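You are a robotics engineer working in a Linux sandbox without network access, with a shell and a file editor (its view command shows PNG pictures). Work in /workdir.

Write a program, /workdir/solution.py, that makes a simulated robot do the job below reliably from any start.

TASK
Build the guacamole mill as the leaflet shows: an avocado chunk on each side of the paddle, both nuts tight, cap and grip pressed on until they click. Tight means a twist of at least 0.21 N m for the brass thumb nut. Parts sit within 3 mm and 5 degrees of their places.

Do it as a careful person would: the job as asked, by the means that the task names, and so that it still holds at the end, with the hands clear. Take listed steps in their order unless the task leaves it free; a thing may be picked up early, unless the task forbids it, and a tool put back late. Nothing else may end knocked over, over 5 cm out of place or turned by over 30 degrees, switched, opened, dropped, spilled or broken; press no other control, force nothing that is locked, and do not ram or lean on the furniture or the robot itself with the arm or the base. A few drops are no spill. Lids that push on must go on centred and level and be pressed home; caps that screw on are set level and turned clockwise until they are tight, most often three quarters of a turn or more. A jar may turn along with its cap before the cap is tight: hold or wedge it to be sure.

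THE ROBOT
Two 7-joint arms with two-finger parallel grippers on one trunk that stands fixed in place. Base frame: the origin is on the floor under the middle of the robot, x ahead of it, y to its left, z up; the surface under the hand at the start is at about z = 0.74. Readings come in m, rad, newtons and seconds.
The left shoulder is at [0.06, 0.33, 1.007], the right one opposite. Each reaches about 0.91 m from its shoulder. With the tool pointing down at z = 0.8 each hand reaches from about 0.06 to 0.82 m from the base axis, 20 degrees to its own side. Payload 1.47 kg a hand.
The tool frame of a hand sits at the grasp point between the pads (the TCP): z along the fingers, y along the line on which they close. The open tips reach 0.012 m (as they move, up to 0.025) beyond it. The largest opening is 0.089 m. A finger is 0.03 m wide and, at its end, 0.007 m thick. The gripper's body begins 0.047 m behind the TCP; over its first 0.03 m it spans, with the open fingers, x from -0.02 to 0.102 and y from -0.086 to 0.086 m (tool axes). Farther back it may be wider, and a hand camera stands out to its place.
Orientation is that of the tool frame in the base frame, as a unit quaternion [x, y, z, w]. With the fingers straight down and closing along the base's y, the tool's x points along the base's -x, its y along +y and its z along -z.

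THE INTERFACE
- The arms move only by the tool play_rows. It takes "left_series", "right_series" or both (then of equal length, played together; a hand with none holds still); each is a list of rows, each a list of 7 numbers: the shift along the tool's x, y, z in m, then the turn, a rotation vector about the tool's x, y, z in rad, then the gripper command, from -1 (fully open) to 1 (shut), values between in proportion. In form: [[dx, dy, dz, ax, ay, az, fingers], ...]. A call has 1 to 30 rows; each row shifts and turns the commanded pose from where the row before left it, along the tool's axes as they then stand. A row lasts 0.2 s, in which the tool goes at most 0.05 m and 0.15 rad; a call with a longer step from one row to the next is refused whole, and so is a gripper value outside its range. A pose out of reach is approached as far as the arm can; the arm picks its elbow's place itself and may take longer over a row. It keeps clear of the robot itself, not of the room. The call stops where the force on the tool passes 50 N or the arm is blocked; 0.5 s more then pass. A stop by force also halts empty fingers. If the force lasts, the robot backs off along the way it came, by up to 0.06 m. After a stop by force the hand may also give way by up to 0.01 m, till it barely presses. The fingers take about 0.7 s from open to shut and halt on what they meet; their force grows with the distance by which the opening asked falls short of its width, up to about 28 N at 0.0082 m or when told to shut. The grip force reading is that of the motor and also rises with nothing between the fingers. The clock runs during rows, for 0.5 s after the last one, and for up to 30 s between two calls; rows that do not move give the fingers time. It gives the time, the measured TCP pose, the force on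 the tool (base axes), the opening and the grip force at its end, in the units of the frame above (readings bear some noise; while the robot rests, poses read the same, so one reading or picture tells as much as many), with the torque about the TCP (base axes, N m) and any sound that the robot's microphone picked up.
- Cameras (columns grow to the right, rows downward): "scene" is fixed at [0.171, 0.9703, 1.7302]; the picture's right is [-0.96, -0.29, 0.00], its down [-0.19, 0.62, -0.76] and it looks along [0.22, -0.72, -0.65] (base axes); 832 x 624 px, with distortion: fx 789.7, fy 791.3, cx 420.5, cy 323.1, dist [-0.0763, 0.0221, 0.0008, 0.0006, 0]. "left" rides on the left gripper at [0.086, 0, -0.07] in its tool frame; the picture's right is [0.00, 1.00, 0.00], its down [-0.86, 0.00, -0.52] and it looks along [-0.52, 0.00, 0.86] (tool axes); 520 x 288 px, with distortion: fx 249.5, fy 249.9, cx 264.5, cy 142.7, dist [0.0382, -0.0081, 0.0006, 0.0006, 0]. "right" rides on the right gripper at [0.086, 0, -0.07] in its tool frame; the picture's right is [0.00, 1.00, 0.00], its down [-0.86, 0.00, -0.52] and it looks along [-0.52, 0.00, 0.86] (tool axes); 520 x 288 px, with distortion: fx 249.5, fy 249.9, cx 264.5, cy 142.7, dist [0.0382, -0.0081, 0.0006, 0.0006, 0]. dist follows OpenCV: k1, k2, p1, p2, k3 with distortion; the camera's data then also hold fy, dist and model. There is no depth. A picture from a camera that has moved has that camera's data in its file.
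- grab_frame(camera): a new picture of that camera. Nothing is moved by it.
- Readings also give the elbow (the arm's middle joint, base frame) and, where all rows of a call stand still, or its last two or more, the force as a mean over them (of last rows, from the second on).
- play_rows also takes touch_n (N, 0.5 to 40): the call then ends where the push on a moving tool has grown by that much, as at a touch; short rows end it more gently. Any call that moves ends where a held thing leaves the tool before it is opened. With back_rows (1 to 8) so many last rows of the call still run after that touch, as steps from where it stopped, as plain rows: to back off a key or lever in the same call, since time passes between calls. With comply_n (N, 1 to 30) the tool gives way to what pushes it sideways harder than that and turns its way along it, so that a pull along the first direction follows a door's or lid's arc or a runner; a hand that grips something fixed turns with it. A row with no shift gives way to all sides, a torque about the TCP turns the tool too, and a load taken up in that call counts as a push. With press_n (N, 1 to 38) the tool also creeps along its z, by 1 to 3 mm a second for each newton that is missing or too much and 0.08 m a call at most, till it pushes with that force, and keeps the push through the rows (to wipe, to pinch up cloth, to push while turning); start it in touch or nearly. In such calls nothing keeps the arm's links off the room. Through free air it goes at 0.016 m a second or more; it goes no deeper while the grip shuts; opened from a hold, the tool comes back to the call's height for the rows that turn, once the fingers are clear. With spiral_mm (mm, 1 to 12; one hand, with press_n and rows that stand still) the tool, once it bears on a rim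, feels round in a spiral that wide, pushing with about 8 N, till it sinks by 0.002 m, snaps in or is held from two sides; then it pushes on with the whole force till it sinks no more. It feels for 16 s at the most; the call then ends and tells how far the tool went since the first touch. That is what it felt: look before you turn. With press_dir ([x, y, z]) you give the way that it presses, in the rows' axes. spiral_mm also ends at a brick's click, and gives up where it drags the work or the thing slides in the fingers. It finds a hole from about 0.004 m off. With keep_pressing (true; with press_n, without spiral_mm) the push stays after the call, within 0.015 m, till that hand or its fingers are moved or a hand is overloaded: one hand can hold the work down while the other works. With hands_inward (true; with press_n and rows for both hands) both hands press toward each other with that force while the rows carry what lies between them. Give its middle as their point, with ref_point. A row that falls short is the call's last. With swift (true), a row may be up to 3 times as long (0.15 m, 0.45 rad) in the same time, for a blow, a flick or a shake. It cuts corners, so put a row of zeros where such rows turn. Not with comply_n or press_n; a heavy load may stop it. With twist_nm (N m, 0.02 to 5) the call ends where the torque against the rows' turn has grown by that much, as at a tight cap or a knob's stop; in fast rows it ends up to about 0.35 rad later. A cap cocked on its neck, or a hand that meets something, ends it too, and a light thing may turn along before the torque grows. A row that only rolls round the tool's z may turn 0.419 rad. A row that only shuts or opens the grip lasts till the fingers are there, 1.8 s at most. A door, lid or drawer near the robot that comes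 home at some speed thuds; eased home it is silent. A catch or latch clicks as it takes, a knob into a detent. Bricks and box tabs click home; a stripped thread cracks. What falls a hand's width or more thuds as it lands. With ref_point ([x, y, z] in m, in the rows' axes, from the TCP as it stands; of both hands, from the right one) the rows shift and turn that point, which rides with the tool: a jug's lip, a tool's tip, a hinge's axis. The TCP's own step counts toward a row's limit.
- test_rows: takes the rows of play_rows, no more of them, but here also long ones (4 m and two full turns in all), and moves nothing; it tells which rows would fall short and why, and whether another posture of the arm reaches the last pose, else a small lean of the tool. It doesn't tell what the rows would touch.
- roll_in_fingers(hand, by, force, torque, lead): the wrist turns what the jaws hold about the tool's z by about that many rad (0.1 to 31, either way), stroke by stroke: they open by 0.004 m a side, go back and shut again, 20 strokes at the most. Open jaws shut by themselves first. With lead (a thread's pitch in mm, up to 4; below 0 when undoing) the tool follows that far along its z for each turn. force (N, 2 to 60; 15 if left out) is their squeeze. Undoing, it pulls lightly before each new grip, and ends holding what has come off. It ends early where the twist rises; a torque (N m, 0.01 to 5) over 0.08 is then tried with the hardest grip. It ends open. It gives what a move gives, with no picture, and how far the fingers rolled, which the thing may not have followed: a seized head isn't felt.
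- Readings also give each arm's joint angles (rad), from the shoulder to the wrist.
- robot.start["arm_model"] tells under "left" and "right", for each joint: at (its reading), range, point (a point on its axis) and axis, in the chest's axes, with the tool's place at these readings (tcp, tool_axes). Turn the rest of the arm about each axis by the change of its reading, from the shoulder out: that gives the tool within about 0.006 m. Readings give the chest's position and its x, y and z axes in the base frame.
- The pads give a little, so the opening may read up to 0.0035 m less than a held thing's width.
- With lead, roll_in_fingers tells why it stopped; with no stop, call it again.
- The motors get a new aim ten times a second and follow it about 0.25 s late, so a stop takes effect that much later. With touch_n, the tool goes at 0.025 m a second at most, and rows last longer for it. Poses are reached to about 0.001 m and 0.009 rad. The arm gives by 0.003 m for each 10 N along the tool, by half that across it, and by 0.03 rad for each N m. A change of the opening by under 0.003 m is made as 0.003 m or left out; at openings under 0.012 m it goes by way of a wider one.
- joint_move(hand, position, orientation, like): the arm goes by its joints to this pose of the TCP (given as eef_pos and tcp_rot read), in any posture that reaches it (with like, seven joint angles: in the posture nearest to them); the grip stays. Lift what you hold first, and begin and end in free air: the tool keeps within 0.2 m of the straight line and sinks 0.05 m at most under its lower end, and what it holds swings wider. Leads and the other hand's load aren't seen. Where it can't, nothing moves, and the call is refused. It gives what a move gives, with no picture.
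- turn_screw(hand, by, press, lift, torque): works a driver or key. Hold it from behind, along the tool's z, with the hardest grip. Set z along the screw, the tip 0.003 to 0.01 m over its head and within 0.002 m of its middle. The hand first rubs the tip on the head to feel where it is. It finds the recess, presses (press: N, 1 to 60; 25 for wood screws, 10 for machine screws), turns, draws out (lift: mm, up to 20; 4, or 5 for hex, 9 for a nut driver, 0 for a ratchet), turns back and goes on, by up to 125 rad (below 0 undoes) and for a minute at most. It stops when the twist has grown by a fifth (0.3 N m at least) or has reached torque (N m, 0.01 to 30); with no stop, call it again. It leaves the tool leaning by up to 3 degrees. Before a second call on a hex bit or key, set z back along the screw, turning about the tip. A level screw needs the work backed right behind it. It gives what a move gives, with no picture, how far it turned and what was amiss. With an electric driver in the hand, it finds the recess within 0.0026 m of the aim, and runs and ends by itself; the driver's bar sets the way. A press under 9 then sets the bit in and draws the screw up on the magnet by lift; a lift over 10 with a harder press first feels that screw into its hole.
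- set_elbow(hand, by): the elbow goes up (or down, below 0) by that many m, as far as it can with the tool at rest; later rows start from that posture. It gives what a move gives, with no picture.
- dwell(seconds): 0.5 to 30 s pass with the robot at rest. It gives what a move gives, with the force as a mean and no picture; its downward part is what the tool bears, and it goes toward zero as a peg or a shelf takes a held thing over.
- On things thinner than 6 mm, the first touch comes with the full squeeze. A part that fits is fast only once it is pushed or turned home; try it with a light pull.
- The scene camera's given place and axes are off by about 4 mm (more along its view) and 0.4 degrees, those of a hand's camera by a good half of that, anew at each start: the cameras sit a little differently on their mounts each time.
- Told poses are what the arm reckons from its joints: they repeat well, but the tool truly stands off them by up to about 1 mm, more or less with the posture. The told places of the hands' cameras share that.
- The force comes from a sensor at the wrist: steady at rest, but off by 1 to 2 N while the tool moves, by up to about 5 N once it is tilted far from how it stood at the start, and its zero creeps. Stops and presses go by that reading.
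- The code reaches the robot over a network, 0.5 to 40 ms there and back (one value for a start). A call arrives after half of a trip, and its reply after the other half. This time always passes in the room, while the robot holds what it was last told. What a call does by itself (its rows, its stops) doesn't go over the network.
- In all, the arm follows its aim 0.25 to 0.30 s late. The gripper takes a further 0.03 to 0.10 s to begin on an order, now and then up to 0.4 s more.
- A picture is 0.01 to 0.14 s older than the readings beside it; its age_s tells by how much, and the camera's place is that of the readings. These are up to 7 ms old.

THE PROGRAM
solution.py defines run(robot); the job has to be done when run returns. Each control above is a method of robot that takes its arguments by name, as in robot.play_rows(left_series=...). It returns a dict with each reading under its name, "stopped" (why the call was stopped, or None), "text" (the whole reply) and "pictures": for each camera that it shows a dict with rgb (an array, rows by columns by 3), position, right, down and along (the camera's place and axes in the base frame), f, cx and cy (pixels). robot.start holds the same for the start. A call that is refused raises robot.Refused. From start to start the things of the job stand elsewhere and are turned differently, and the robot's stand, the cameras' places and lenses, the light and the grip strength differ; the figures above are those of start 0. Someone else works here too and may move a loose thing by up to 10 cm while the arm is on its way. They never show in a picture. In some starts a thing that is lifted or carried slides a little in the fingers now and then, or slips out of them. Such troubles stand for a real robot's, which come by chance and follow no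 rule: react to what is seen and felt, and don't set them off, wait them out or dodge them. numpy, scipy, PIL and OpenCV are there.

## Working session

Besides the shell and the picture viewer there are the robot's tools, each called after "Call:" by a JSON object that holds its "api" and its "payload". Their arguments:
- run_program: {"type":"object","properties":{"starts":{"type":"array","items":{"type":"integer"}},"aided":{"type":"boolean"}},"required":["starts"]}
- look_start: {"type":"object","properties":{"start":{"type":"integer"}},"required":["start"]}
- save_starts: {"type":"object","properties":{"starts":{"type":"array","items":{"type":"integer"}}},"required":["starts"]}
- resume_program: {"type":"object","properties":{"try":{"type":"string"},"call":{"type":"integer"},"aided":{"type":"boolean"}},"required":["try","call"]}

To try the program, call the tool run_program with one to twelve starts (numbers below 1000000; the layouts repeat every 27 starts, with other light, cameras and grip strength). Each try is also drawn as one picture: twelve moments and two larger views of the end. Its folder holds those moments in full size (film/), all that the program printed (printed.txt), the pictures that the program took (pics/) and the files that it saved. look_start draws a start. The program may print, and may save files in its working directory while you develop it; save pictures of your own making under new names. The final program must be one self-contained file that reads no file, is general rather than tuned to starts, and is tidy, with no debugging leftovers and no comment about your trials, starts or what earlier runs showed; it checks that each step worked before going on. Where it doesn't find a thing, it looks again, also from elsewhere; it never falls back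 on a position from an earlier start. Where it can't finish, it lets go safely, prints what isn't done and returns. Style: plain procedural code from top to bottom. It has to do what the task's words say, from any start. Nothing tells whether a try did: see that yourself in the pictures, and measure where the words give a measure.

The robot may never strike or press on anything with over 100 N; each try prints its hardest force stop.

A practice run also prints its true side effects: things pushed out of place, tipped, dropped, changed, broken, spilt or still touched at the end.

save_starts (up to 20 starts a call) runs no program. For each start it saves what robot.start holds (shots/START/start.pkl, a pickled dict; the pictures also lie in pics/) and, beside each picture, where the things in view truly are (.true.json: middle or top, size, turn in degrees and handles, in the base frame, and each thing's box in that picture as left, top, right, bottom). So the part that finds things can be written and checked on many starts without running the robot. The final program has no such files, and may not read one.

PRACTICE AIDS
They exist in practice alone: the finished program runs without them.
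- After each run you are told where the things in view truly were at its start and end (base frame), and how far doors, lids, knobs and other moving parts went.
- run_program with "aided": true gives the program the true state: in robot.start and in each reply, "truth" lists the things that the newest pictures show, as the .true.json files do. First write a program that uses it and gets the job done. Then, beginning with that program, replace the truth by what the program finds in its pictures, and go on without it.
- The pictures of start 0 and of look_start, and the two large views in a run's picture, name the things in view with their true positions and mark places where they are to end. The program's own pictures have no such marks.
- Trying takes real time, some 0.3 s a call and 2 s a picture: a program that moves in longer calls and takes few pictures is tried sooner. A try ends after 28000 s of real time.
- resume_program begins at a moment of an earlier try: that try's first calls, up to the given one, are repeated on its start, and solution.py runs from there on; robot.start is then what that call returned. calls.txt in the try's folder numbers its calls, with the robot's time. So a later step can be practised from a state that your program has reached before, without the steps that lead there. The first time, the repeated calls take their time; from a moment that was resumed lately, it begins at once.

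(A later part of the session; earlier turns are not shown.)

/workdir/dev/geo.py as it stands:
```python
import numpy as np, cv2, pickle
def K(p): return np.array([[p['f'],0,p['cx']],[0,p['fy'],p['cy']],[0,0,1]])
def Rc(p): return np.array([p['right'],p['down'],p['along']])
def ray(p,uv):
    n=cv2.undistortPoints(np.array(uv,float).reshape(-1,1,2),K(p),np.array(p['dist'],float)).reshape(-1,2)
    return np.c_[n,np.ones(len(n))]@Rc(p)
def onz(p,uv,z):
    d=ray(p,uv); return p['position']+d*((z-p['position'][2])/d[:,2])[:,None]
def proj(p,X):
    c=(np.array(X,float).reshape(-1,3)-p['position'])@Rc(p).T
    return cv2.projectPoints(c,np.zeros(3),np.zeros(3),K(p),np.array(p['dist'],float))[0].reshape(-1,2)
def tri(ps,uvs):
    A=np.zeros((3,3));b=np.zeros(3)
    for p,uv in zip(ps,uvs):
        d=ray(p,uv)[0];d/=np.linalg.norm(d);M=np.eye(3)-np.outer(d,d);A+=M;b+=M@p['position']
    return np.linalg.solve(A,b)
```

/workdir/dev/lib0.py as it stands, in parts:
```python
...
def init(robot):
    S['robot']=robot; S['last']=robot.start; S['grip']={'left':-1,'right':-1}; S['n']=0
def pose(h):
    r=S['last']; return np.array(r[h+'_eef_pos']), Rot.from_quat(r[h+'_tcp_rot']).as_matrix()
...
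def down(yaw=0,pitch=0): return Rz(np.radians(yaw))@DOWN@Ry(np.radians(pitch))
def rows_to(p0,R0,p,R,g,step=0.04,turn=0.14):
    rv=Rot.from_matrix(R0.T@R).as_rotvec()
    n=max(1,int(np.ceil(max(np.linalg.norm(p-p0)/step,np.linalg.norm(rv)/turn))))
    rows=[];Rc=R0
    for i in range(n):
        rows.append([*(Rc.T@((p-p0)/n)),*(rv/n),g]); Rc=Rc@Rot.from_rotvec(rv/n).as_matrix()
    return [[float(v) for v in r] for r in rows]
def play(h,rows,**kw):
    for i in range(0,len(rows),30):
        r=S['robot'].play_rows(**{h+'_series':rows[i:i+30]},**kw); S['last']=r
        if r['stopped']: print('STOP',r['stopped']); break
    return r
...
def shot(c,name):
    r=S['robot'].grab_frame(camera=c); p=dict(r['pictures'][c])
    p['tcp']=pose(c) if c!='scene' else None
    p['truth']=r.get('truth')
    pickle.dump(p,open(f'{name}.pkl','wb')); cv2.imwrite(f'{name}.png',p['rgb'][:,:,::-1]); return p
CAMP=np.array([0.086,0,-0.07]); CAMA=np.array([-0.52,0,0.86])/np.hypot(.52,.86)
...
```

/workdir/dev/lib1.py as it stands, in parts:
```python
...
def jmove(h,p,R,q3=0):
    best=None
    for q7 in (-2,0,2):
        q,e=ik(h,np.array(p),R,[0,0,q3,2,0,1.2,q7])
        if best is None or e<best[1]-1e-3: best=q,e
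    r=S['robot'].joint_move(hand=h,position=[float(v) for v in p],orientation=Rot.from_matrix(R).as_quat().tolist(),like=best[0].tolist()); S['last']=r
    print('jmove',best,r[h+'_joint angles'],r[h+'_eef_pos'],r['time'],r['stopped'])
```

View /workdir/m.png

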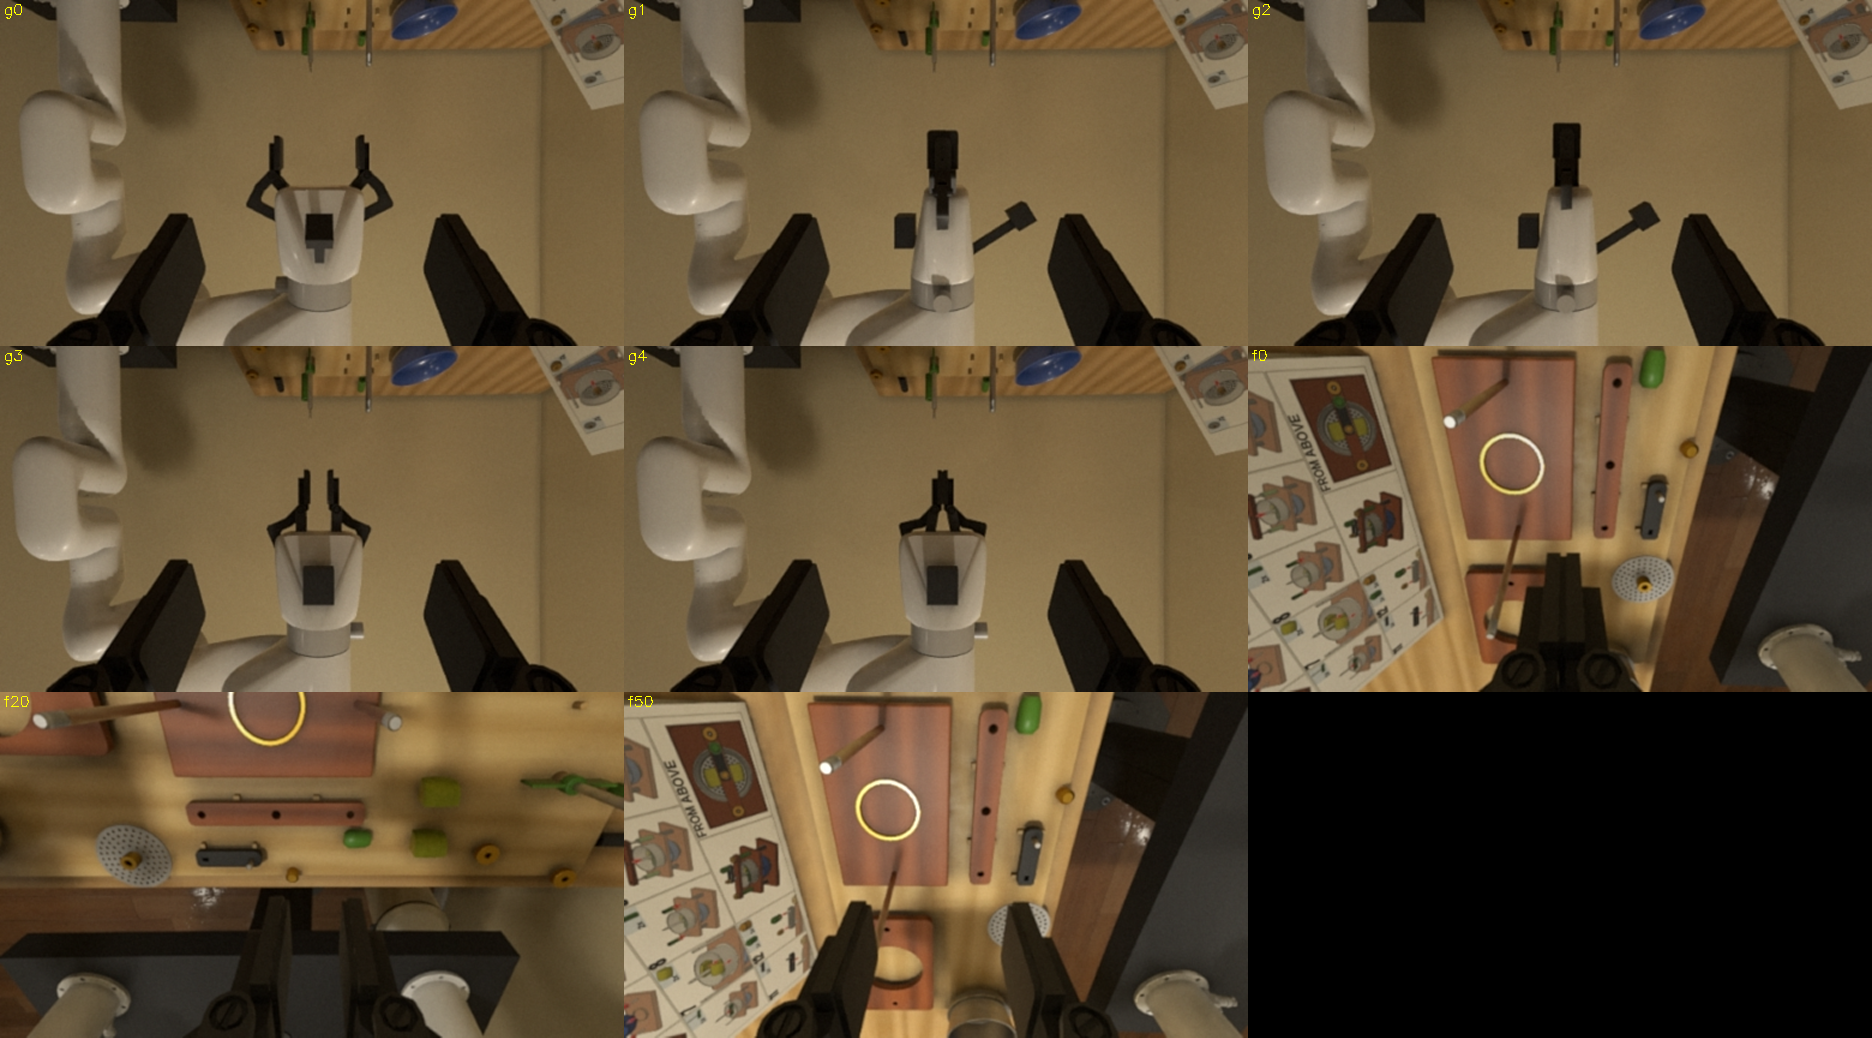

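```bash
cd /workdir; cat > dev/t1.py <<'E'
import sys; sys.path.insert(0,'dev')
from geo import *
from scipy.spatial.transform import Rotation as Rot
np.set_printoptions(precision=4,suppress=True,linewidth=160)
L=lambda n:pickle.load(open(f'runs/007_start3/{n}.pkl','rb'))
ims=[]
for n in ['g0','g1','g2','g3','g4']:
    p=L(n)
    xs=np.arange(-0.12,0.12,0.0007); zs=np.arange(-0.05,0.24,0.0007)[::-1]
    X,Z=np.meshgrid(xs,zs)
    P=np.c_[0.5+X.ravel(),np.full(X.size,-0.1),1.06+Z.ravel()]
    uv=proj(p,P).reshape(*X.shape,2).astype(np.float32)
    im=cv2.remap(p['rgb'][:,:,::-1].copy(),uv[...,0],uv[...,1],cv2.INTER_CUBIC)
    im=(255*(im/255.)**0.6).astype(np.uint8)
    for v in np.arange(-0.12,0.121,0.02):
        c=int((v+0.12)/0.0007); cv2.line(im,(c,0),(c,im.shape[0]),(255,0,0) if abs(v)>1e-6 else (0,0,255),1)
    for v in np.arange(-0.04,0.241,0.02):
        c=int((0.24-v)/0.0007); cv2.line(im,(0,c),(im.shape[1],c),(255,0,0) if abs(v)>1e-6 else (0,0,255),1)
    ims.append(im)
top=np.hstack(ims)
p=pickle.load(open('shots/3/start.pkl','rb'))['pictures']['right']
f=cv2.resize((255*(p['rgb'][150:,:,::-1]/255.)**0.5).astype(np.uint8),None,fx=3.3,fy=3.3,interpolation=cv2.INTER_CUBIC)
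W=np.zeros((top.shape[0]+f.shape[0],max(top.shape[1],f.shape[1]),3),np.uint8);W[:top.shape[0],:top.shape[1]]=top;W[top.shape[0]:,:f.shape[1]]=f
cv2.imwrite('m.png',W)
for s in range(8):
    st=pickle.load(open(f'shots/{s}/start.pkl','rb'))
    for h in ['left','right']:
        p=st['pictures'][h];R=Rot.from_quat(st[h+'_tcp_rot']).as_matrix()
        print(s,h,R.T@(p['position']-st[h+'_eef_pos']),R.T@p['along'],R.T@p['right'],p['f'],p['fy'],p['cx'],p['cy'],p['dist'],st[h+'_width'])
E
python3 dev/t1.py
```

```text
0 left [ 0.0859  0.0003 -0.07  ] [-0.5157 -0.0017  0.8568] [-0.0013  1.      0.0012] 249.5 249.9 264.5 142.7 [ 0.0382 -0.0081  0.0006  0.0006  0.    ] 0.089
0 right [ 0.0857  0.0003 -0.0698] [-0.5174 -0.0019  0.8558] [-0.0009  1.      0.0017] 249.5 249.9 264.5 142.7 [ 0.0382 -0.0081  0.0006  0.0006  0.    ] 0.089
1 left [ 0.086 -0.    -0.07 ] [-0.5183 -0.      0.8552] [-0.0001  1.      0.    ] 249.5 249.9 264.5 142.7 [ 0.0382 -0.0081  0.0006  0.0006  0.    ] 0.0887
1 right [ 0.0858 -0.0002 -0.0701] [-0.5182  0.001   0.8553] [ 0.0006  1.     -0.0009] 249.5 249.9 264.5 142.7 [ 0.0382 -0.0081  0.0006  0.0006  0.    ] 0.0887
2 left [ 0.0862  0.0003 -0.0702] [-0.5173  0.0008  0.8558] [-0.0008  1.     -0.0013] 249.5 249.9 264.5 142.7 [ 0.0382 -0.0081  0.0006  0.0006  0.    ] 0.0887
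2 right [ 0.086   0.0002 -0.0699] [-0.5163 -0.      0.8564] [-0.0014  1.     -0.0008] 249.5 249.9 264.5 142.7 [ 0.0382 -0.0081  0.0006  0.0006  0.    ] 0.0887
3 left [ 0.0865  0.0003 -0.0695] [-0.5158  0.0016  0.8566] [ 0.0013  1.     -0.0011] 249.5 249.9 264.5 142.7 [ 0.0382 -0.0081  0.0006  0.0006  0.    ] 0.0888
3 right [ 0.0854  0.0001 -0.0697] [-0.5163  0.0012  0.8564] [ 0.0008  1.     -0.0008] 249.5 249.9 264.5 142.7 [ 0.0382 -0.0081  0.0006  0.0006  0.    ] 0.0888
4 left [ 0.0862 -0.     -0.0699] [-0.5175 -0.0006  0.8557] [-0.001   1.      0.0002] 249.5 249.9 264.5 142.7 [ 0.0382 -0.0081  0.0006  0.0006  0.    ] 0.0888
4 right [ 0.0857 -0.     -0.0701] [-0.5179 -0.      0.8555] [-0.0002  1.     -0.0001] 249.5 249.9 264.5 142.7 [ 0.0382 -0.0081  0.0006  0.0006  0.    ] 0.0888
5 left [ 0.085   0.0004 -0.0702] [-0.5167  0.0003  0.8562] [0.0014 1.     0.0006] 249.5 249.9 264.5 142.7 [ 0.0382 -0.0081  0.0006  0.0006  0.    ] 0.0889
5 right [ 0.0854  0.     -0.0696] [-0.5167  0.002   0.8562] [ 0.0017  1.     -0.0014] 249.5 249.9 264.5 142.7 [ 0.0382 -0.0081  0.0006  0.0006  0.    ] 0.0889
6 left [ 0.0854  0.0001 -0.0701] [-0.5165 -0.0003  0.8562] [-0.0003  1.      0.0001] 249.5 249.9 264.5 142.7 [ 0.0382 -0.0081  0.0006  0.0006  0.    ] 0.0889
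6 right [ 0.0854 -0.0002 -0.0699] [-0.5176 -0.0009  0.8556] [-0.0005  1.      0.0007] 249.5 249.9 264.5 142.7 [ 0.0382 -0.0081  0.0006  0.0006  0.    ] 0.0889
7 left [ 0.0859 -0.0002 -0.0699] [-0.5153 -0.0006  0.8571] [-0.0017  1.     -0.0004] 249.5 249.9 264.5 142.7 [ 0.0382 -0.0081  0.0006  0.0006  0.    ] 0.0888
7 right [ 0.0856 -0.     -0.0701] [-0.517  -0.0006  0.856 ] [-0.0008  1.      0.0002] 249.5 249.9 264.5 142.7 [ 0.0382 -0.0081  0.0006  0.0006  0.    ] 0.0888
```

View /workdir/m.png

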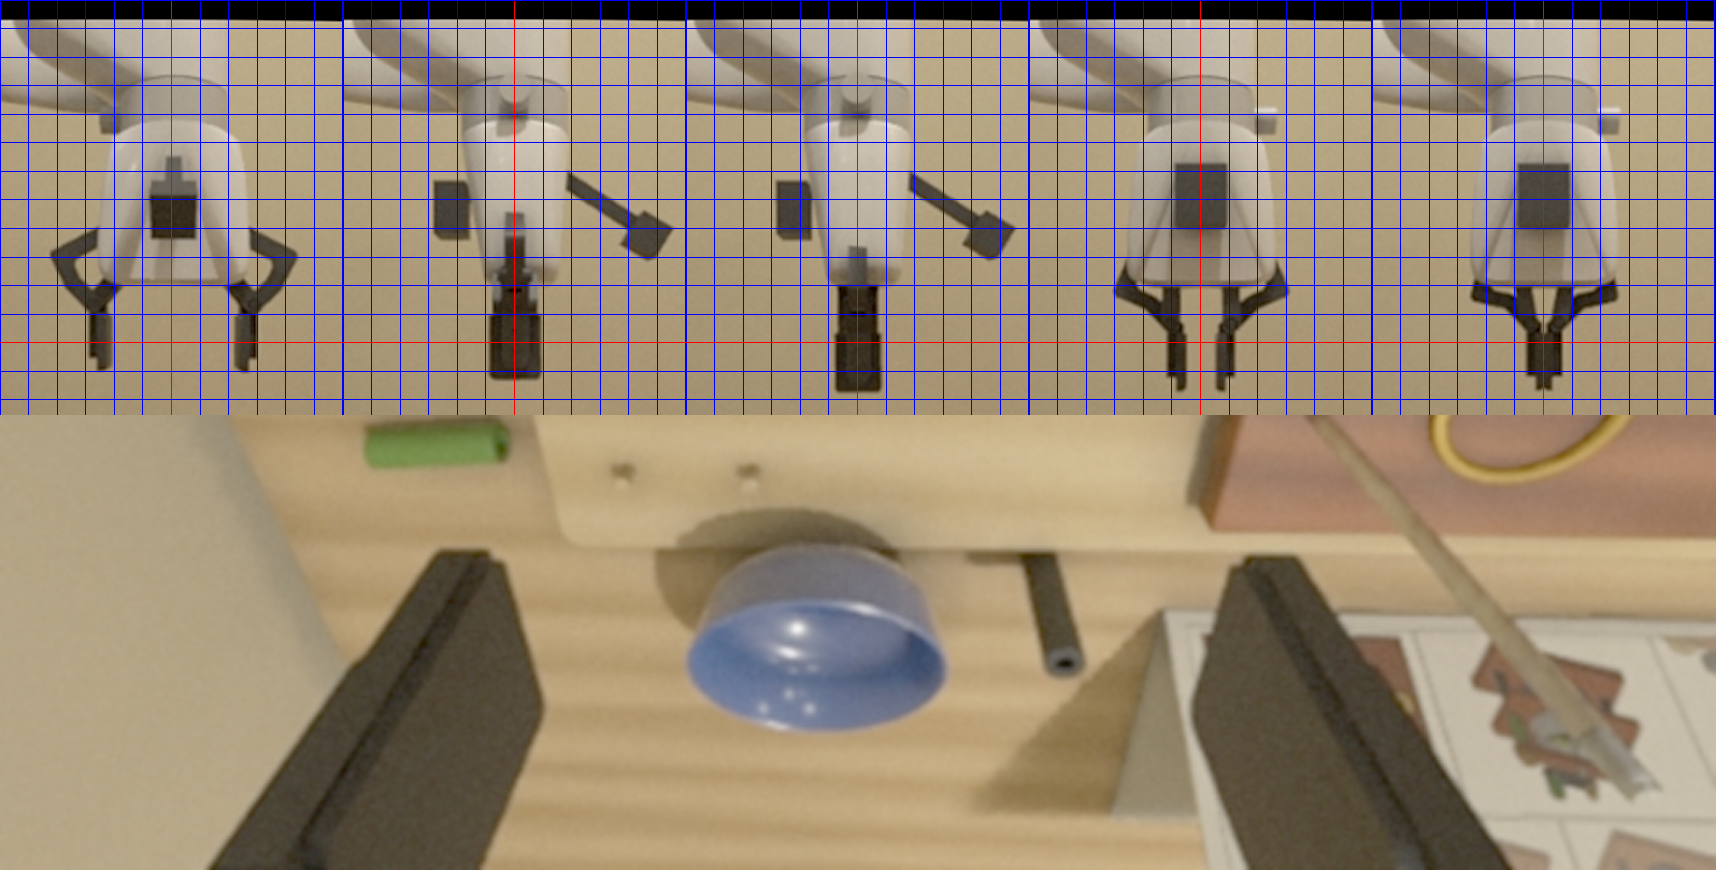

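```bash
cd /workdir; cat > dev/e1.py <<'E'
def run(robot):
    init(robot)
    t0=time.time(); print('wallclock',t0)
    T={t['name']:t for t in robot.start['truth']}
    bx,by,_=T['mill base']['centre']
    R=down(180,31.1)
    jmove('left',np.array([bx-0.06,by+0.33,1.15])-R@CAMP,R); shot('left','s0')
    jmove('right',np.array([bx-0.03,by-0.28,1.12])-R@CAMP,R); shot('right','s1')
    jmove('right',np.array([bx-0.1,by-0.02,1.12])-R@CAMP,R); shot('right','s2')
    if abs(bx-0.613)<0.001 and abs(by+0.152)<0.001:
        h='right'; R=down(200); p=np.array([0.5,-0.35,1.05]); jmove(h,p,R)
        for d in [[0.03,0,0],[0,0.03,0],[0,0,-0.03],[0.002,0,0],[0,0.0015,0],[0,0,-0.003],[0.0005,0,-0.003],[0,0.0005,-0.003],[-0.1,0.02,0.04],[0,0,-0.002],[0.1,0,0],[0,0,0.002]]:
            r=play(h,rows_to(p,R,p+d,R,-1)); p=p+d; q=pose(h)
            print(d,(q[0]-p)*1000,np.degrees(Rot.from_matrix(q[1]@R.T).as_rotvec()))
    print('real',time.time()-t0)
E
cat dev/lib0.py dev/lib1.py dev/e1.py > solution.py
```

```text
(no output)
```

Call:
{"api": "run_program", "payload": {"starts": [0,1,2,5,7,11,12,14], "aided": true}}

```text
start 0: the program ran to its end; ended at 22 s after 19 calls; force stops 0; side effects: none; picture: runs/008_start0/film.png
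truly, at the start (base frame, m): mill base middle [0.613, -0.152, 0.852], turned -90.0 degrees; little blue bowl middle [0.638, -0.372, 0.78], turned -90.0 degrees; long spacer middle [0.766, -0.459, 0.749], turned -95.0 degrees; short spacer middle [0.767, -0.59, 0.749], turned 89.0 degrees; long spacer middle [0.401, -0.397, 0.789], turned -180.0 degrees; short spacer middle [0.634, -0.502, 0.782], turned 100.0 degrees; hopper deck middle [0.632, 0.138, 0.767], turned -90.0 degrees; steel hopper middle [0.444, 0.269, 0.785], turned -15.0 degrees; sieve disc middle [0.41, 0.043, 0.761], turned 150.0 degrees; mashing paddle middle [0.529, -0.497, 0.816], turned -90.0 degrees; peeled avocado chunk middle [0.52, -0.352, 0.766], turned -90.0 degrees; peeled avocado chunk middle [0.45, -0.352, 0.766], turned -90.0 degrees; bearing bridge middle [0.493, -0.152, 0.768], turned -90.0 degrees; black crank middle [0.427, -0.083, 0.777], turned -90.0 degrees; brass thumb nut middle [0.637, -0.591, 0.752], turned -41.0 degrees; brass thumb nut middle [0.471, -0.555, 0.759], turned 18.0 degrees
truly, at the end (base frame, m): mill base middle [0.613, -0.152, 0.852], turned -90.0 degrees; little blue bowl middle [0.638, -0.372, 0.78], turned -90.0 degrees; long spacer middle [0.766, -0.459, 0.749], turned -95.0 degrees; short spacer middle [0.767, -0.59, 0.749], turned 89.0 degrees; long spacer middle [0.401, -0.397, 0.789], turned -180.0 degrees; short spacer middle [0.634, -0.502, 0.782], turned 100.0 degrees; hopper deck middle [0.632, 0.138, 0.767], turned -90.0 degrees; steel hopper middle [0.444, 0.269, 0.785], turned -15.0 degrees; sieve disc middle [0.41, 0.043, 0.761], turned 150.0 degrees; mashing paddle middle [0.529, -0.497, 0.816], turned -90.0 degrees; peeled avocado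 chunk middle [0.52, -0.352, 0.766], turned -90.0 degrees; peeled avocado chunk middle [0.45, -0.352, 0.766], turned -90.0 degrees; bearing bridge middle [0.493, -0.152, 0.768], turned -90.0 degrees; black crank middle [0.427, -0.083, 0.777], turned -90.0 degrees; brass thumb nut middle [0.637, -0.591, 0.752], turned -41.0 degrees; brass thumb nut middle [0.471, -0.555, 0.759], turned 18.0 degrees
wallclock 1798145564.632738
jmove (array([ 0.3801, -0.338 ,  0.    ,  2.3507, -0.325 ,  0.6439,  0.5928]), np.float64(2.0051620620472038e-05)) [0.358, -0.339, 0.021, 2.349, -0.316, 0.646, 0.581] [0.5154, 0.1779, 1.0459] 4.1 None
jmove (array([-0.2333, -0.2637,  0.    ,  2.3829,  0.2496,  0.5047, -0.4202]), np.float64(2.2648535948515105e-06)) [-0.255, -0.265, 0.021, 2.386, 0.265, 0.501, -0.433] [0.5455, -0.4318, 1.0157] 8.3 None
jmove (array([ 0.4289, -0.4324,  0.    ,  2.5087, -0.3905,  0.5994,  0.7009]), np.float64(5.601219505530018e-05)) [0.433, -0.433, -0.003, 2.506, -0.389, 0.606, 0.7] [0.4752, -0.1722, 1.0157] 10.3 None
jmove (array([-0.0455, -0.1326,  0.    ,  1.9476,  0.0002,  1.3262, -0.3946]), np.float64(0.00011723537519621305)) [-0.021, -0.134, -0.023, 1.95, -0.005, 1.325, -0.386] [0.5001, -0.3499, 1.0501] 12.3 None
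[0.03, 0, 0] [0.1 0.  0. ] [-0.1129 -0.0199  0.1687]
[0, 0.03, 0] [ 0.  -0.9  0. ] [-0.0929 -0.1327 -0.077 ]
[0, 0, -0.03] [ 0.6 -0.1  1.1] [ 0.0199 -0.1128  0.0359]
[0.002, 0, 0] [ 0.  -0.6 -0.2] [0.     0.     0.0359]
[0, 0.0015, 0] [-0.4  0.2  0. ] [ 0.0199 -0.1128  0.0359]
[0, 0, -0.003] [-0.4 -0.  -0.5] [0.     0.     0.0359]
[0.0005, 0, -0.003] [-0.2 -0.   0.4] [0.     0.     0.0359]
[0, 0.0005, -0.003] [-0.1 -0.4  0.2] [0.     0.     0.0359]
[-0.1, 0.02, 0.04] [-0.3  0.6 -0.5] [-0.0929 -0.1327  0.0359]
[0, 0, -0.002] [0.3 0.4 0.2] [0.     0.     0.0359]
[0.1, 0, 0] [ 0.7 -0.1 -0.1] [0.     0.     0.0359]
[0, 0, 0.002] [ 0.4 -0.1 -0.2] [ 0.0199 -0.1128  0.0359]
real 35.57066321372986

start 1: the program ran to its end; ended at 10 s after 6 calls; force stops 0; side effects: none; picture: runs/008_start1/film.png
truly, at the start (base frame, m): mill base middle [0.564, -0.042, 0.852], turned -91.0 degrees; little blue bowl middle [0.586, -0.262, 0.78], turned -91.0 degrees; long spacer middle [0.652, -0.375, 0.789], turned 166.0 degrees; short spacer middle [0.38, -0.291, 0.782], turned -165.0 degrees; long spacer middle [0.439, -0.461, 0.789], turned -133.0 degrees; short spacer middle [0.481, -0.309, 0.782], turned -48.0 degrees; hopper deck middle [0.587, 0.248, 0.767], turned -91.0 degrees; steel hopper middle [0.418, 0.31, 0.785], turned -91.0 degrees; sieve disc middle [0.416, 0.165, 0.761], turned -91.0 degrees; mashing paddle middle [0.474, -0.386, 0.816], turned -91.0 degrees; peeled avocado chunk middle [0.468, -0.241, 0.766], turned -91.0 degrees; peeled avocado chunk middle [0.398, -0.24, 0.766], turned -91.0 degrees; bearing bridge middle [0.444, -0.04, 0.768], turned -91.0 degrees; black crank middle [0.38, 0.029, 0.777], turned -91.0 degrees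; brass thumb nut middle [0.326, -0.333, 0.752], turned 25.0 degrees; brass thumb nut middle [0.558, -0.404, 0.759], turned -177.0 degrees
truly, at the end (base frame, m): mill base middle [0.564, -0.042, 0.852], turned -91.0 degrees; little blue bowl middle [0.586, -0.262, 0.78], turned -91.0 degrees; long spacer middle [0.652, -0.375, 0.789], turned 166.0 degrees; short spacer middle [0.38, -0.291, 0.782], turned -165.0 degrees; long spacer middle [0.439, -0.461, 0.789], turned -133.0 degrees; short spacer middle [0.481, -0.309, 0.782], turned -48.0 degrees; hopper deck middle [0.587, 0.248, 0.767], turned -91.0 degrees; steel hopper middle [0.418, 0.31, 0.785], turned -91.0 degrees; sieve disc middle [0.416, 0.165, 0.761], turned -91.0 degrees; mashing paddle middle [0.474, -0.386, 0.816], turned -91.0 degrees; peeled avocado chunk middle [0.468, -0.241, 0.766], turned -91.0 degrees; peeled avocado chunk middle [0.398, -0.24, 0.766], turned -91.0 degrees; bearing bridge middle [0.444, -0.04, 0.768], turned -91.0 degrees; black crank middle [0.38, 0.029, 0.777], turned -91.0 degrees; brass thumb nut middle [0.326, -0.333, 0.752], turned 25.0 degrees; brass thumb nut middle [0.558, -0.404, 0.759], turned -177.0 degrees
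wallclock 1798145524.8332598
jmove (array([ 0.1267, -0.6279,  0.    ,  2.5829, -0.108 ,  0.6502,  0.1947]), np.float64(1.8273331600069536e-06)) [0.113, -0.627, 0.012, 2.581, -0.098, 0.649, 0.185] [0.4668, 0.2879, 1.0456] 3.8 None
jmove (array([ 0.0212, -0.4907,  0.    ,  2.5798, -0.0222,  0.51  ,  0.0375]), np.float64(2.160782531379813e-05)) [0.003, -0.492, 0.017, 2.578, -0.01, 0.515, 0.028] [0.4962, -0.3222, 1.0157] 7.5 None
jmove (array([ 0.762 , -0.3429,  0.    ,  2.399 , -0.5487,  0.7525,  1.1048]), np.float64(7.056570856193292e-06)) [0.726, -0.344, 0.035, 2.4, -0.527, 0.749, 1.087] [0.4262, -0.0615, 1.0154] 9.5 None
real 17.787882804870605

start 2: the program ran to its end; ended at 10 s after 6 calls; force stops 0; side effects: none; picture: runs/008_start2/film.png
truly, at the start (base frame, m): mill base middle [0.515, 0.0, 0.852], turned -90.0 degrees; little blue bowl middle [0.54, -0.22, 0.78], turned -90.0 degrees; long spacer middle [0.642, -0.238, 0.777], turned -129.0 degrees; short spacer middle [0.585, -0.476, 0.749], turned 0.0 degrees; long spacer middle [0.671, -0.417, 0.749], turned -86.0 degrees; short spacer middle [0.306, -0.198, 0.782], turned -137.0 degrees; hopper deck middle [0.535, 0.29, 0.767], turned -90.0 degrees; steel hopper middle [0.365, 0.35, 0.785], turned -90.0 degrees; sieve disc middle [0.365, 0.205, 0.761], turned -90.0 degrees; mashing paddle middle [0.43, -0.345, 0.816], turned -90.0 degrees; peeled avocado chunk middle [0.422, -0.2, 0.766], turned -90.0 degrees; peeled avocado chunk middle [0.352, -0.2, 0.766], turned -90.0 degrees; bearing bridge middle [0.395, 0.0, 0.768], turned -90.0 degrees; black crank middle [0.33, 0.069, 0.777], turned -90.0 degrees; brass thumb nut middle [0.567, -0.349, 0.759], turned -42.0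 degrees; brass thumb nut middle [0.381, -0.396, 0.759], turned -23.0 degrees
truly, at the end (base frame, m): mill base middle [0.515, 0.0, 0.852], turned -90.0 degrees; little blue bowl middle [0.54, -0.22, 0.78], turned -90.0 degrees; long spacer middle [0.642, -0.238, 0.777], turned -129.0 degrees; long spacer middle [0.671, -0.417, 0.749], turned -86.0 degrees; short spacer middle [0.306, -0.198, 0.782], turned -137.0 degrees; hopper deck middle [0.535, 0.29, 0.767], turned -90.0 degrees; steel hopper middle [0.365, 0.35, 0.785], turned -90.0 degrees; sieve disc middle [0.365, 0.205, 0.761], turned -90.0 degrees; mashing paddle middle [0.43, -0.345, 0.816], turned -90.0 degrees; peeled avocado chunk middle [0.422, -0.2, 0.766], turned -90.0 degrees; peeled avocado chunk middle [0.352, -0.2, 0.766], turned -90.0 degrees; bearing bridge middle [0.395, 0.0, 0.768], turned -90.0 degrees; black crank middle [0.33, 0.069, 0.777], turned -90.0 degrees; brass thumb nut middle [0.567, -0.349, 0.759], turned -42.0 degrees; brass thumb nut middle [0.381, -0.396, 0.759], turned -23.0 degrees; brass shaft cap middle [0.496, 0.147, 0.761], turned -40.0 degrees
wallclock 1798145523.2467806
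jmove (array([-0.0004, -0.85  ,  0.    ,  2.7062,  0.0004,  0.7425, -0.0007]), np.float64(8.838000415311876e-06)) [-0.012, -0.848, 0.01, 2.705, 0.014, 0.744, -0.009] [0.4179, 0.3296, 1.0455] 3.8 None
jmove (array([ 0.1553, -0.6777,  0.    ,  2.6986, -0.1448,  0.588 ,  0.254 ]), np.float64(4.308552442879155e-06)) [0.157, -0.675, -0.002, 2.698, -0.148, 0.586, 0.253] [0.4477, -0.2803, 1.0154] 7.6 None
jmove (array([ 0.9449, -0.3402,  0.    ,  2.3781, -0.5876,  0.8554,  1.2815]), np.float64(0.00012694194883389122)) [0.899, -0.339, 0.042, 2.375, -0.565, 0.852, 1.265] [0.3772, -0.0199, 1.0159] 9.6 None
real 18.0281925201416

start 5: the program ran to its end; ended at 10 s after 6 calls; force stops 0; side effects: none; picture: runs/008_start5/film.png
truly, at the start (base frame, m): mill base middle [0.465, -0.05, 0.852], turned -90.0 degrees; little blue bowl middle [0.49, -0.27, 0.78], turned -90.0 degrees; long spacer middle [0.58, -0.362, 0.777], turned -94.0 degrees; short spacer middle [0.415, -0.47, 0.782], turned -26.0 degrees; long spacer middle [0.338, -0.321, 0.789], turned 77.0 degrees; short spacer middle [0.247, -0.24, 0.782], turned -133.0 degrees; hopper deck middle [0.485, 0.24, 0.767], turned -90.0 degrees; steel hopper middle [0.284, 0.344, 0.785], turned 158.0 degrees; sieve disc middle [0.315, 0.155, 0.761], turned -90.0 degrees; mashing paddle middle [0.38, -0.395, 0.816], turned -90.0 degrees; peeled avocado chunk middle [0.372, -0.25, 0.766], turned -90.0 degrees; peeled avocado chunk middle [0.302, -0.25, 0.766], turned -90.0 degrees; bearing bridge middle [0.345, -0.05, 0.768], turned -90.0 degrees; black crank middle [0.28, 0.019, 0.777], turned -90.0 degrees; brass thumb nut middle [0.426, -0.406, 0.759], turned -110.0 degrees; brass thumb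 nut middle [0.269, -0.491, 0.75], turned -100.0 degrees
truly, at the end (base frame, m): mill base middle [0.465, -0.05, 0.852], turned -90.0 degrees; little blue bowl middle [0.49, -0.27, 0.78], turned -90.0 degrees; long spacer middle [0.58, -0.362, 0.777], turned -94.0 degrees; long spacer middle [0.338, -0.321, 0.789], turned 77.0 degrees; short spacer middle [0.247, -0.24, 0.782], turned -133.0 degrees; hopper deck middle [0.485, 0.24, 0.767], turned -90.0 degrees; steel hopper middle [0.284, 0.344, 0.785], turned 158.0 degrees; sieve disc middle [0.315, 0.155, 0.761], turned -90.0 degrees; mashing paddle middle [0.38, -0.395, 0.816], turned -90.0 degrees; peeled avocado chunk middle [0.372, -0.25, 0.766], turned -90.0 degrees; peeled avocado chunk middle [0.302, -0.25, 0.766], turned -90.0 degrees; bearing bridge middle [0.345, -0.05, 0.768], turned -90.0 degrees; black crank middle [0.28, 0.019, 0.777], turned -90.0 degrees; brass thumb nut middle [0.426, -0.406, 0.759], turned -110.0 degrees; brass shaft cap middle [0.215, -0.096, 0.749], turned 91.0 degrees; green crank grip middle [0.297, -0.189, 0.765], turned 49.0 degrees
wallclock 1798145525.011928
jmove (array([ 0.2309, -1.0565,  0.    ,  2.7854, -0.1531,  0.8876,  0.2959]), np.float64(1.0125979215561393e-05)) [0.215, -1.059, 0.012, 2.789, -0.136, 0.883, 0.281] [0.3676, 0.2805, 1.0451] 3.9 None
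jmove (array([-0.    , -0.9341,  0.    ,  2.8295,  0.    ,  0.7035, -0.0002]), np.float64(8.961731241525854e-06)) [0.01, -0.937, -0.009, 2.833, -0.01, 0.703, 0.007] [0.3967, -0.3296, 1.0151] 7.3 None
jmove (array([ 0.9946, -0.6012,  0.    ,  2.5735, -0.5683,  0.935 ,  1.2839]), np.float64(8.611404013699932e-05)) [0.951, -0.602, 0.038, 2.574, -0.543, 0.923, 1.267] [0.327, -0.0694, 1.016] 9.6 None
real 18.68797492980957

start 7: the program ran to its end; ended at 10 s after 6 calls; force stops 0; side effects: none; picture: runs/008_start7/film.png
truly, at the start (base frame, m): mill base middle [0.615, -0.05, 0.852], turned -90.0 degrees; little blue bowl middle [0.64, -0.27, 0.78], turned -90.0 degrees; long spacer middle [0.749, -0.305, 0.777], turned -47.0 degrees; short spacer middle [0.423, -0.432, 0.782], turned -33.0 degrees; long spacer middle [0.7, -0.46, 0.789], turned -161.0 degrees; short spacer middle [0.636, -0.459, 0.782], turned 44.0 degrees; hopper deck middle [0.635, 0.24, 0.767], turned -90.0 degrees; steel hopper middle [0.431, 0.337, 0.785], turned -98.0 degrees; sieve disc middle [0.423, 0.155, 0.761], turned -77.0 degrees; mashing paddle middle [0.53, -0.395, 0.816], turned -90.0 degrees; peeled avocado chunk middle [0.522, -0.25, 0.766], turned -90.0 degrees; peeled avocado chunk middle [0.452, -0.25, 0.766], turned -90.0 degrees; bearing bridge middle [0.495, -0.05, 0.768], turned -90.0 degrees; black crank middle [0.43, 0.019, 0.777], turned -90.0 degrees; brass thumb nut middle [0.449, -0.339, 0.759], turned -19.0 degrees; brass thumb nut middle [0.38, -0.329, 0.749], turned 80.0 degrees
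truly, at the end (base frame, m): mill base middle [0.615, -0.05, 0.852], turned -90.0 degrees; little blue bowl middle [0.64, -0.27, 0.78], turned -90.0 degrees; long spacer middle [0.749, -0.305, 0.777], turned -47.0 degrees; short spacer middle [0.423, -0.432, 0.782], turned -33.0 degrees; long spacer middle [0.7, -0.46, 0.789], turned -161.0 degrees; short spacer middle [0.636, -0.459, 0.782], turned 44.0 degrees; hopper deck middle [0.635, 0.24, 0.767], turned -90.0 degrees; steel hopper middle [0.431, 0.337, 0.785], turned -98.0 degrees; sieve disc middle [0.423, 0.155, 0.761], turned -77.0 degrees; mashing paddle middle [0.53, -0.395, 0.816], turned -90.0 degrees; peeled avocado chunk middle [0.522, -0.25, 0.766], turned -90.0 degrees; peeled avocado chunk middle [0.452, -0.25, 0.766], turned -90.0 degrees; bearing bridge middle [0.495, -0.05, 0.768], turned -90.0 degrees; black crank middle [0.43, 0.019, 0.777], turned -90.0 degrees; brass thumb nut middle [0.449, -0.339, 0.759], turned -19.0 degrees; brass thumb nut middle [0.38, -0.329, 0.749], turned 80.0 degrees
wallclock 1798145564.8085463
jmove (array([ 0.1282, -0.4283,  0.    ,  2.4421, -0.1187,  0.5919,  0.2085]), np.float64(2.5907118847546796e-06)) [0.122, -0.429, 0.003, 2.445, -0.119, 0.588, 0.211] [0.5175, 0.2807, 1.0451] 3.7 None
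jmove (array([ 0.0003, -0.3018,  0.    ,  2.4279, -0.0003,  0.4728,  0.0004]), np.float64(1.3485223415866339e-05)) [-0.024, -0.3, 0.024, 2.426, 0.012, 0.475, -0.014] [0.5477, -0.3301, 1.0153] 7.6 None
jmove (array([ 0.6562, -0.2296,  0.    ,  2.3074, -0.5203,  0.6863,  0.9999]), np.float64(0.00013258745737299593)) [0.668, -0.23, -0.01, 2.307, -0.529, 0.686, 1.009] [0.4773, -0.0696, 1.0162] 9.6 None
real 15.70246934890747

start 11: the program ran to its end; ended at 10 s after 6 calls; force stops 0; side effects: none; picture: runs/008_start11/film.png
truly, at the start (base frame, m): mill base middle [0.508, -0.06, 0.852], turned -90.0 degrees; little blue bowl middle [0.532, -0.28, 0.78], turned -90.0 degrees; long spacer middle [0.562, -0.39, 0.789], turned -90.0 degrees; short spacer middle [0.369, -0.316, 0.782], turned 116.0 degrees; long spacer middle [0.285, -0.364, 0.789], turned 60.0 degrees; short spacer middle [0.591, -0.489, 0.782], turned -24.0 degrees; hopper deck middle [0.528, 0.23, 0.767], turned -90.0 degrees; steel hopper middle [0.317, 0.379, 0.781], turned 97.0 degrees; sieve disc middle [0.342, 0.172, 0.761], turned -77.0 degrees; mashing paddle middle [0.422, -0.405, 0.816], turned -90.0 degrees; peeled avocado chunk middle [0.414, -0.26, 0.766], turned -90.0 degrees; peeled avocado chunk middle [0.344, -0.259, 0.766], turned -90.0 degrees; bearing bridge middle [0.388, -0.059, 0.768], turned -90.0 degrees; black crank middle [0.323, 0.01, 0.777], turned -90.0 degrees; brass thumb nut middle [0.475, -0.487, 0.759], turned 145.0 degrees; brass thumb nut middle [0.619, -0.41, 0.754], turned 65.0 degrees
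truly, at the end (base frame, m): mill base middle [0.508, -0.06, 0.852], turned -90.0 degrees; little blue bowl middle [0.532, -0.28, 0.78], turned -90.0 degrees; long spacer middle [0.562, -0.39, 0.789], turned -90.0 degrees; short spacer middle [0.369, -0.316, 0.782], turned 116.0 degrees; long spacer middle [0.285, -0.364, 0.789], turned 60.0 degrees; short spacer middle [0.591, -0.489, 0.782], turned -24.0 degrees; hopper deck middle [0.528, 0.23, 0.767], turned -90.0 degrees; steel hopper middle [0.317, 0.379, 0.781], turned 97.0 degrees; sieve disc middle [0.342, 0.172, 0.761], turned -77.0 degrees; mashing paddle middle [0.422, -0.405, 0.816], turned -90.0 degrees; peeled avocado chunk middle [0.414, -0.26, 0.766], turned -90.0 degrees; peeled avocado chunk middle [0.344, -0.259, 0.766], turned -90.0 degrees; bearing bridge middle [0.388, -0.059, 0.768], turned -90.0 degrees; black crank middle [0.323, 0.01, 0.777], turned -90.0 degrees; brass thumb nut middle [0.475, -0.487, 0.759], turned 145.0 degrees; brass thumb nut middle [0.619, -0.41, 0.754], turned 65.0 degrees
wallclock 1798145566.6830978
jmove (array([ 0.2233, -0.8498,  0.    ,  2.701 , -0.1659,  0.7656,  0.3123]), np.float64(1.041619277053605e-05)) [0.213, -0.85, 0.005, 2.7, -0.15, 0.764, 0.3] [0.4106, 0.2703, 1.0458] 4.1 None
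jmove (array([-0.032 , -0.7262,  0.    ,  2.7296,  0.0296,  0.5959, -0.0519]), np.float64(3.801846608620049e-06)) [-0.028, -0.73, -0.003, 2.735, 0.023, 0.59, -0.047] [0.4403, -0.3401, 1.0157] 7.5 None
jmove (array([ 0.8529, -0.5339,  0.    ,  2.5409, -0.5513,  0.8369,  1.1662]), np.float64(1.907873188485944e-05)) [0.836, -0.532, 0.016, 2.539, -0.539, 0.838, 1.155] [0.3703, -0.0803, 1.0156] 9.7 None
real 17.429357528686523

start 12: the program ran to its end; ended at 10 s after 6 calls; force stops 0; side effects: none; picture: runs/008_start12/film.png
truly, at the start (base frame, m): mill base middle [0.565, -0.098, 0.852], turned -90.0 degrees; little blue bowl middle [0.59, -0.318, 0.78], turned -90.0 degrees; long spacer middle [0.659, -0.427, 0.789], turned 165.0 degrees; short spacer middle [0.711, -0.508, 0.749], turned 88.0 degrees; long spacer middle [0.452, -0.517, 0.789], turned 103.0 degrees; hopper deck middle [0.584, 0.192, 0.767], turned -90.0 degrees; steel hopper middle [0.376, 0.338, 0.782], turned -164.0 degrees; sieve disc middle [0.415, 0.107, 0.761], turned -90.0 degrees; mashing paddle middle [0.48, -0.443, 0.816], turned -90.0 degrees; peeled avocado chunk middle [0.472, -0.298, 0.766], turned -90.0 degrees; peeled avocado chunk middle [0.402, -0.298, 0.766], turned -90.0 degrees; bearing bridge middle [0.445, -0.098, 0.768], turned -90.0 degrees; black crank middle [0.38, -0.029, 0.777], turned -90.0 degrees; brass thumb nut middle [0.608, -0.455, 0.759], turned -3.0 degrees; brass thumb nut middle [0.398, -0.515, 0.759], turned 103.0 degrees; brass shaft cap middle [0.507, 0.043, 0.761], turned -82.0 degrees
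truly, at the end (base frame, m): mill base middle [0.565, -0.098, 0.852], turned -90.0 degrees; little blue bowl middle [0.59, -0.318, 0.78], turned -90.0 degrees; long spacer middle [0.659, -0.427, 0.789], turned 165.0 degrees; short spacer middle [0.711, -0.508, 0.749], turned 88.0 degrees; long spacer middle [0.452, -0.517, 0.789], turned 103.0 degrees; short spacer middle [0.355, -0.516, 0.782], turned -84.0 degrees; hopper deck middle [0.584, 0.192, 0.767], turned -90.0 degrees; steel hopper middle [0.376, 0.338, 0.782], turned -164.0 degrees; sieve disc middle [0.415, 0.107, 0.761], turned -90.0 degrees; mashing paddle middle [0.48, -0.443, 0.816], turned -90.0 degrees; peeled avocado chunk middle [0.472, -0.298, 0.766], turned -90.0 degrees; peeled avocado chunk middle [0.402, -0.298, 0.766], turned -90.0 degrees; bearing bridge middle [0.445, -0.098, 0.768], turned -90.0 degrees; black crank middle [0.38, -0.029, 0.777], turned -90.0 degrees; brass thumb nut middle [0.608, -0.455, 0.759], turned -3.0 degrees; brass thumb nut middle [0.398, -0.515, 0.759], turned 103.0 degrees
wallclock 1798145564.5745695
jmove (array([ 0.2886, -0.5753,  0.    ,  2.5399, -0.2401,  0.6667,  0.439 ]), np.float64(7.463773371982581e-07)) [0.293, -0.574, -0.002, 2.539, -0.248, 0.668, 0.449] [0.4677, 0.2316, 1.0453] 4.2 None
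jmove (array([-0.1261, -0.4749,  0.    ,  2.5656,  0.1318,  0.5153, -0.2227]), np.float64(7.519712267911783e-05)) [-0.124, -0.471, -0.002, 2.566, 0.136, 0.513, -0.23] [0.498, -0.3778, 1.0149] 8.4 None
jmove (array([ 0.6383, -0.4787,  0.    ,  2.5224, -0.4927,  0.7085,  0.9532]), np.float64(6.58479323259737e-05)) [0.607, -0.478, 0.03, 2.524, -0.478, 0.702, 0.944] [0.428, -0.1176, 1.0159] 10.4 None
real 17.408838510513306

start 14: the program ran to its end; ended at 11 s after 6 calls; force stops 0; side effects: none; picture: runs/008_start14/film.png
truly, at the start (base frame, m): mill base middle [0.515, -0.1, 0.852], turned -90.0 degrees; little blue bowl middle [0.569, -0.298, 0.78], turned -88.0 degrees; long spacer middle [0.611, -0.406, 0.789], turned -79.0 degrees; short spacer middle [0.574, -0.521, 0.782], turned -28.0 degrees; long spacer middle [0.672, -0.449, 0.749], turned 90.0 degrees; short spacer middle [0.399, -0.525, 0.782], turned -21.0 degrees; hopper deck middle [0.535, 0.19, 0.767], turned -90.0 degrees; steel hopper middle [0.34, 0.278, 0.785], turned -106.0 degrees; sieve disc middle [0.31, 0.098, 0.761], turned -26.0 degrees; mashing paddle middle [0.43, -0.445, 0.816], turned -90.0 degrees; peeled avocado chunk middle [0.422, -0.3, 0.766], turned -90.0 degrees; peeled avocado chunk middle [0.352, -0.3, 0.766], turned -90.0 degrees; bearing bridge middle [0.395, -0.1, 0.768], turned -90.0 degrees; black crank middle [0.33, -0.031, 0.777], turned -90.0 degrees; brass thumb nut middle [0.305, -0.445, 0.759], turned -15.0 degrees; brass thumb nut middle [0.481, -0.544, 0.754], turned -175.0 degrees
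truly, at the end (base frame, m): mill base middle [0.515, -0.1, 0.852], turned -90.0 degrees; little blue bowl middle [0.569, -0.298, 0.78], turned -88.0 degrees; long spacer middle [0.611, -0.406, 0.789], turned -79.0 degrees; short spacer middle [0.399, -0.525, 0.782], turned -21.0 degrees; hopper deck middle [0.535, 0.19, 0.767], turned -90.0 degrees; steel hopper middle [0.34, 0.278, 0.785], turned -106.0 degrees; sieve disc middle [0.31, 0.098, 0.761], turned -26.0 degrees; mashing paddle middle [0.43, -0.445, 0.816], turned -90.0 degrees; peeled avocado chunk middle [0.422, -0.3, 0.766], turned -90.0 degrees; peeled avocado chunk middle [0.352, -0.3, 0.766], turned -90.0 degrees; bearing bridge middle [0.395, -0.1, 0.768], turned -90.0 degrees; black crank middle [0.33, -0.031, 0.777], turned -90.0 degrees; brass thumb nut middle [0.305, -0.445, 0.759], turned -15.0 degrees; brass thumb nut middle [0.481, -0.544, 0.754], turned -175.0 degrees; brass shaft cap middle [0.328, -0.097, 0.761], turned -176.0 degrees; green crank grip middle [0.328, -0.164, 0.765], turned -91.0 degrees
wallclock 1798145523.7280846
jmove (array([ 0.3533, -0.7669,  0.    ,  2.6511, -0.2626,  0.7597,  0.4982]), np.float64(2.570137346511574e-06)) [0.37, -0.763, -0.014, 2.648, -0.281, 0.764, 0.513] [0.4178, 0.23, 1.0454] 4.3 None
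jmove (array([-0.1553, -0.6769,  0.    ,  2.698 ,  0.1445,  0.5879, -0.2538]), np.float64(4.0315677452739024e-05)) [-0.138, -0.675, -0.017, 2.697, 0.127, 0.59, -0.239] [0.4478, -0.3802, 1.0156] 8.5 None
jmove (array([ 0.745 , -0.6339,  0.    ,  2.6198, -0.5071,  0.8054,  1.0358]), np.float64(1.2138824937251733e-06)) [0.709, -0.634, 0.033, 2.62, -0.483, 0.798, 1.021] [0.3777, -0.1197, 1.0158] 10.7 None
real 20.01499032974243
```

```bash
cd /workdir; grep -E "wallclock|real" runs/*/printed.txt | tail -16; cat runs/008_start0/printed.txt | cut -c1-250
```

```text
runs/008_start0/printed.txt:wallclock 1798145564.632738
runs/008_start0/printed.txt:real 35.57066321372986
runs/008_start1/printed.txt:wallclock 1798145524.8332598
runs/008_start1/printed.txt:real 17.787882804870605
runs/008_start11/printed.txt:wallclock 1798145566.6830978
runs/008_start11/printed.txt:real 17.429357528686523
runs/008_start12/printed.txt:wallclock 1798145564.5745695
runs/008_start12/printed.txt:real 17.408838510513306
runs/008_start14/printed.txt:wallclock 1798145523.7280846
runs/008_start14/printed.txt:real 20.01499032974243
runs/008_start2/printed.txt:wallclock 1798145523.2467806
runs/008_start2/printed.txt:real 18.0281925201416
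runs/008_start5/printed.txt:wallclock 1798145525.011928
runs/008_start5/printed.txt:real 18.68797492980957
runs/008_start7/printed.txt:wallclock 1798145564.8085463
runs/008_start7/printed.txt:real 15.70246934890747
wallclock 1798145564.632738
jmove (array([ 0.3801, -0.338 ,  0.    ,  2.3507, -0.325 ,  0.6439,  0.5928]), np.float64(2.0051620620472038e-05)) [0.358, -0.339, 0.021, 2.349, -0.316, 0.646, 0.581] [0.5154, 0.1779, 1.0459] 4.1 None
jmove (array([-0.2333, -0.2637,  0.    ,  2.3829,  0.2496,  0.5047, -0.4202]), np.float64(2.2648535948515105e-06)) [-0.255, -0.265, 0.021, 2.386, 0.265, 0.501, -0.433] [0.5455, -0.4318, 1.0157] 8.3 None
jmove (array([ 0.4289, -0.4324,  0.    ,  2.5087, -0.3905,  0.5994,  0.7009]), np.float64(5.601219505530018e-05)) [0.433, -0.433, -0.003, 2.506, -0.389, 0.606, 0.7] [0.4752, -0.1722, 1.0157] 10.3 None
jmove (array([-0.0455, -0.1326,  0.    ,  1.9476,  0.0002,  1.3262, -0.3946]), np.float64(0.00011723537519621305)) [-0.021, -0.134, -0.023, 1.95, -0.005, 1.325, -0.386] [0.5001, -0.3499, 1.0501] 12.3 None
[0.03, 0, 0] [0.1 0.  0. ] [-0.1129 -0.0199  0.1687]
[0, 0.03, 0] [ 0.  -0.9  0. ] [-0.0929 -0.1327 -0.077 ]
[0, 0, -0.03] [ 0.6 -0.1  1.1] [ 0.0199 -0.1128  0.0359]
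[0.002, 0, 0] [ 0.  -0.6 -0.2] [0.     0.     0.0359]
[0, 0.0015, 0] [-0.4  0.2  0. ] [ 0.0199 -0.1128  0.0359]
[0, 0, -0.003] [-0.4 -0.  -0.5] [0.     0.     0.0359]
[0.0005, 0, -0.003] [-0.2 -0.   0.4] [0.     0.     0.0359]
[0, 0.0005, -0.003] [-0.1 -0.4  0.2] [0.     0.     0.0359]
[-0.1, 0.02, 0.04] [-0.3  0.6 -0.5] [-0.0929 -0.1327  0.0359]
[0, 0, -0.002] [0.3 0.4 0.2] [0.     0.     0.0359]
[0.1, 0, 0] [ 0.7 -0.1 -0.1] [0.     0.     0.0359]
[0, 0, 0.002] [ 0.4 -0.1 -0.2] [ 0.0199 -0.1128  0.0359]
real 35.57066321372986
```

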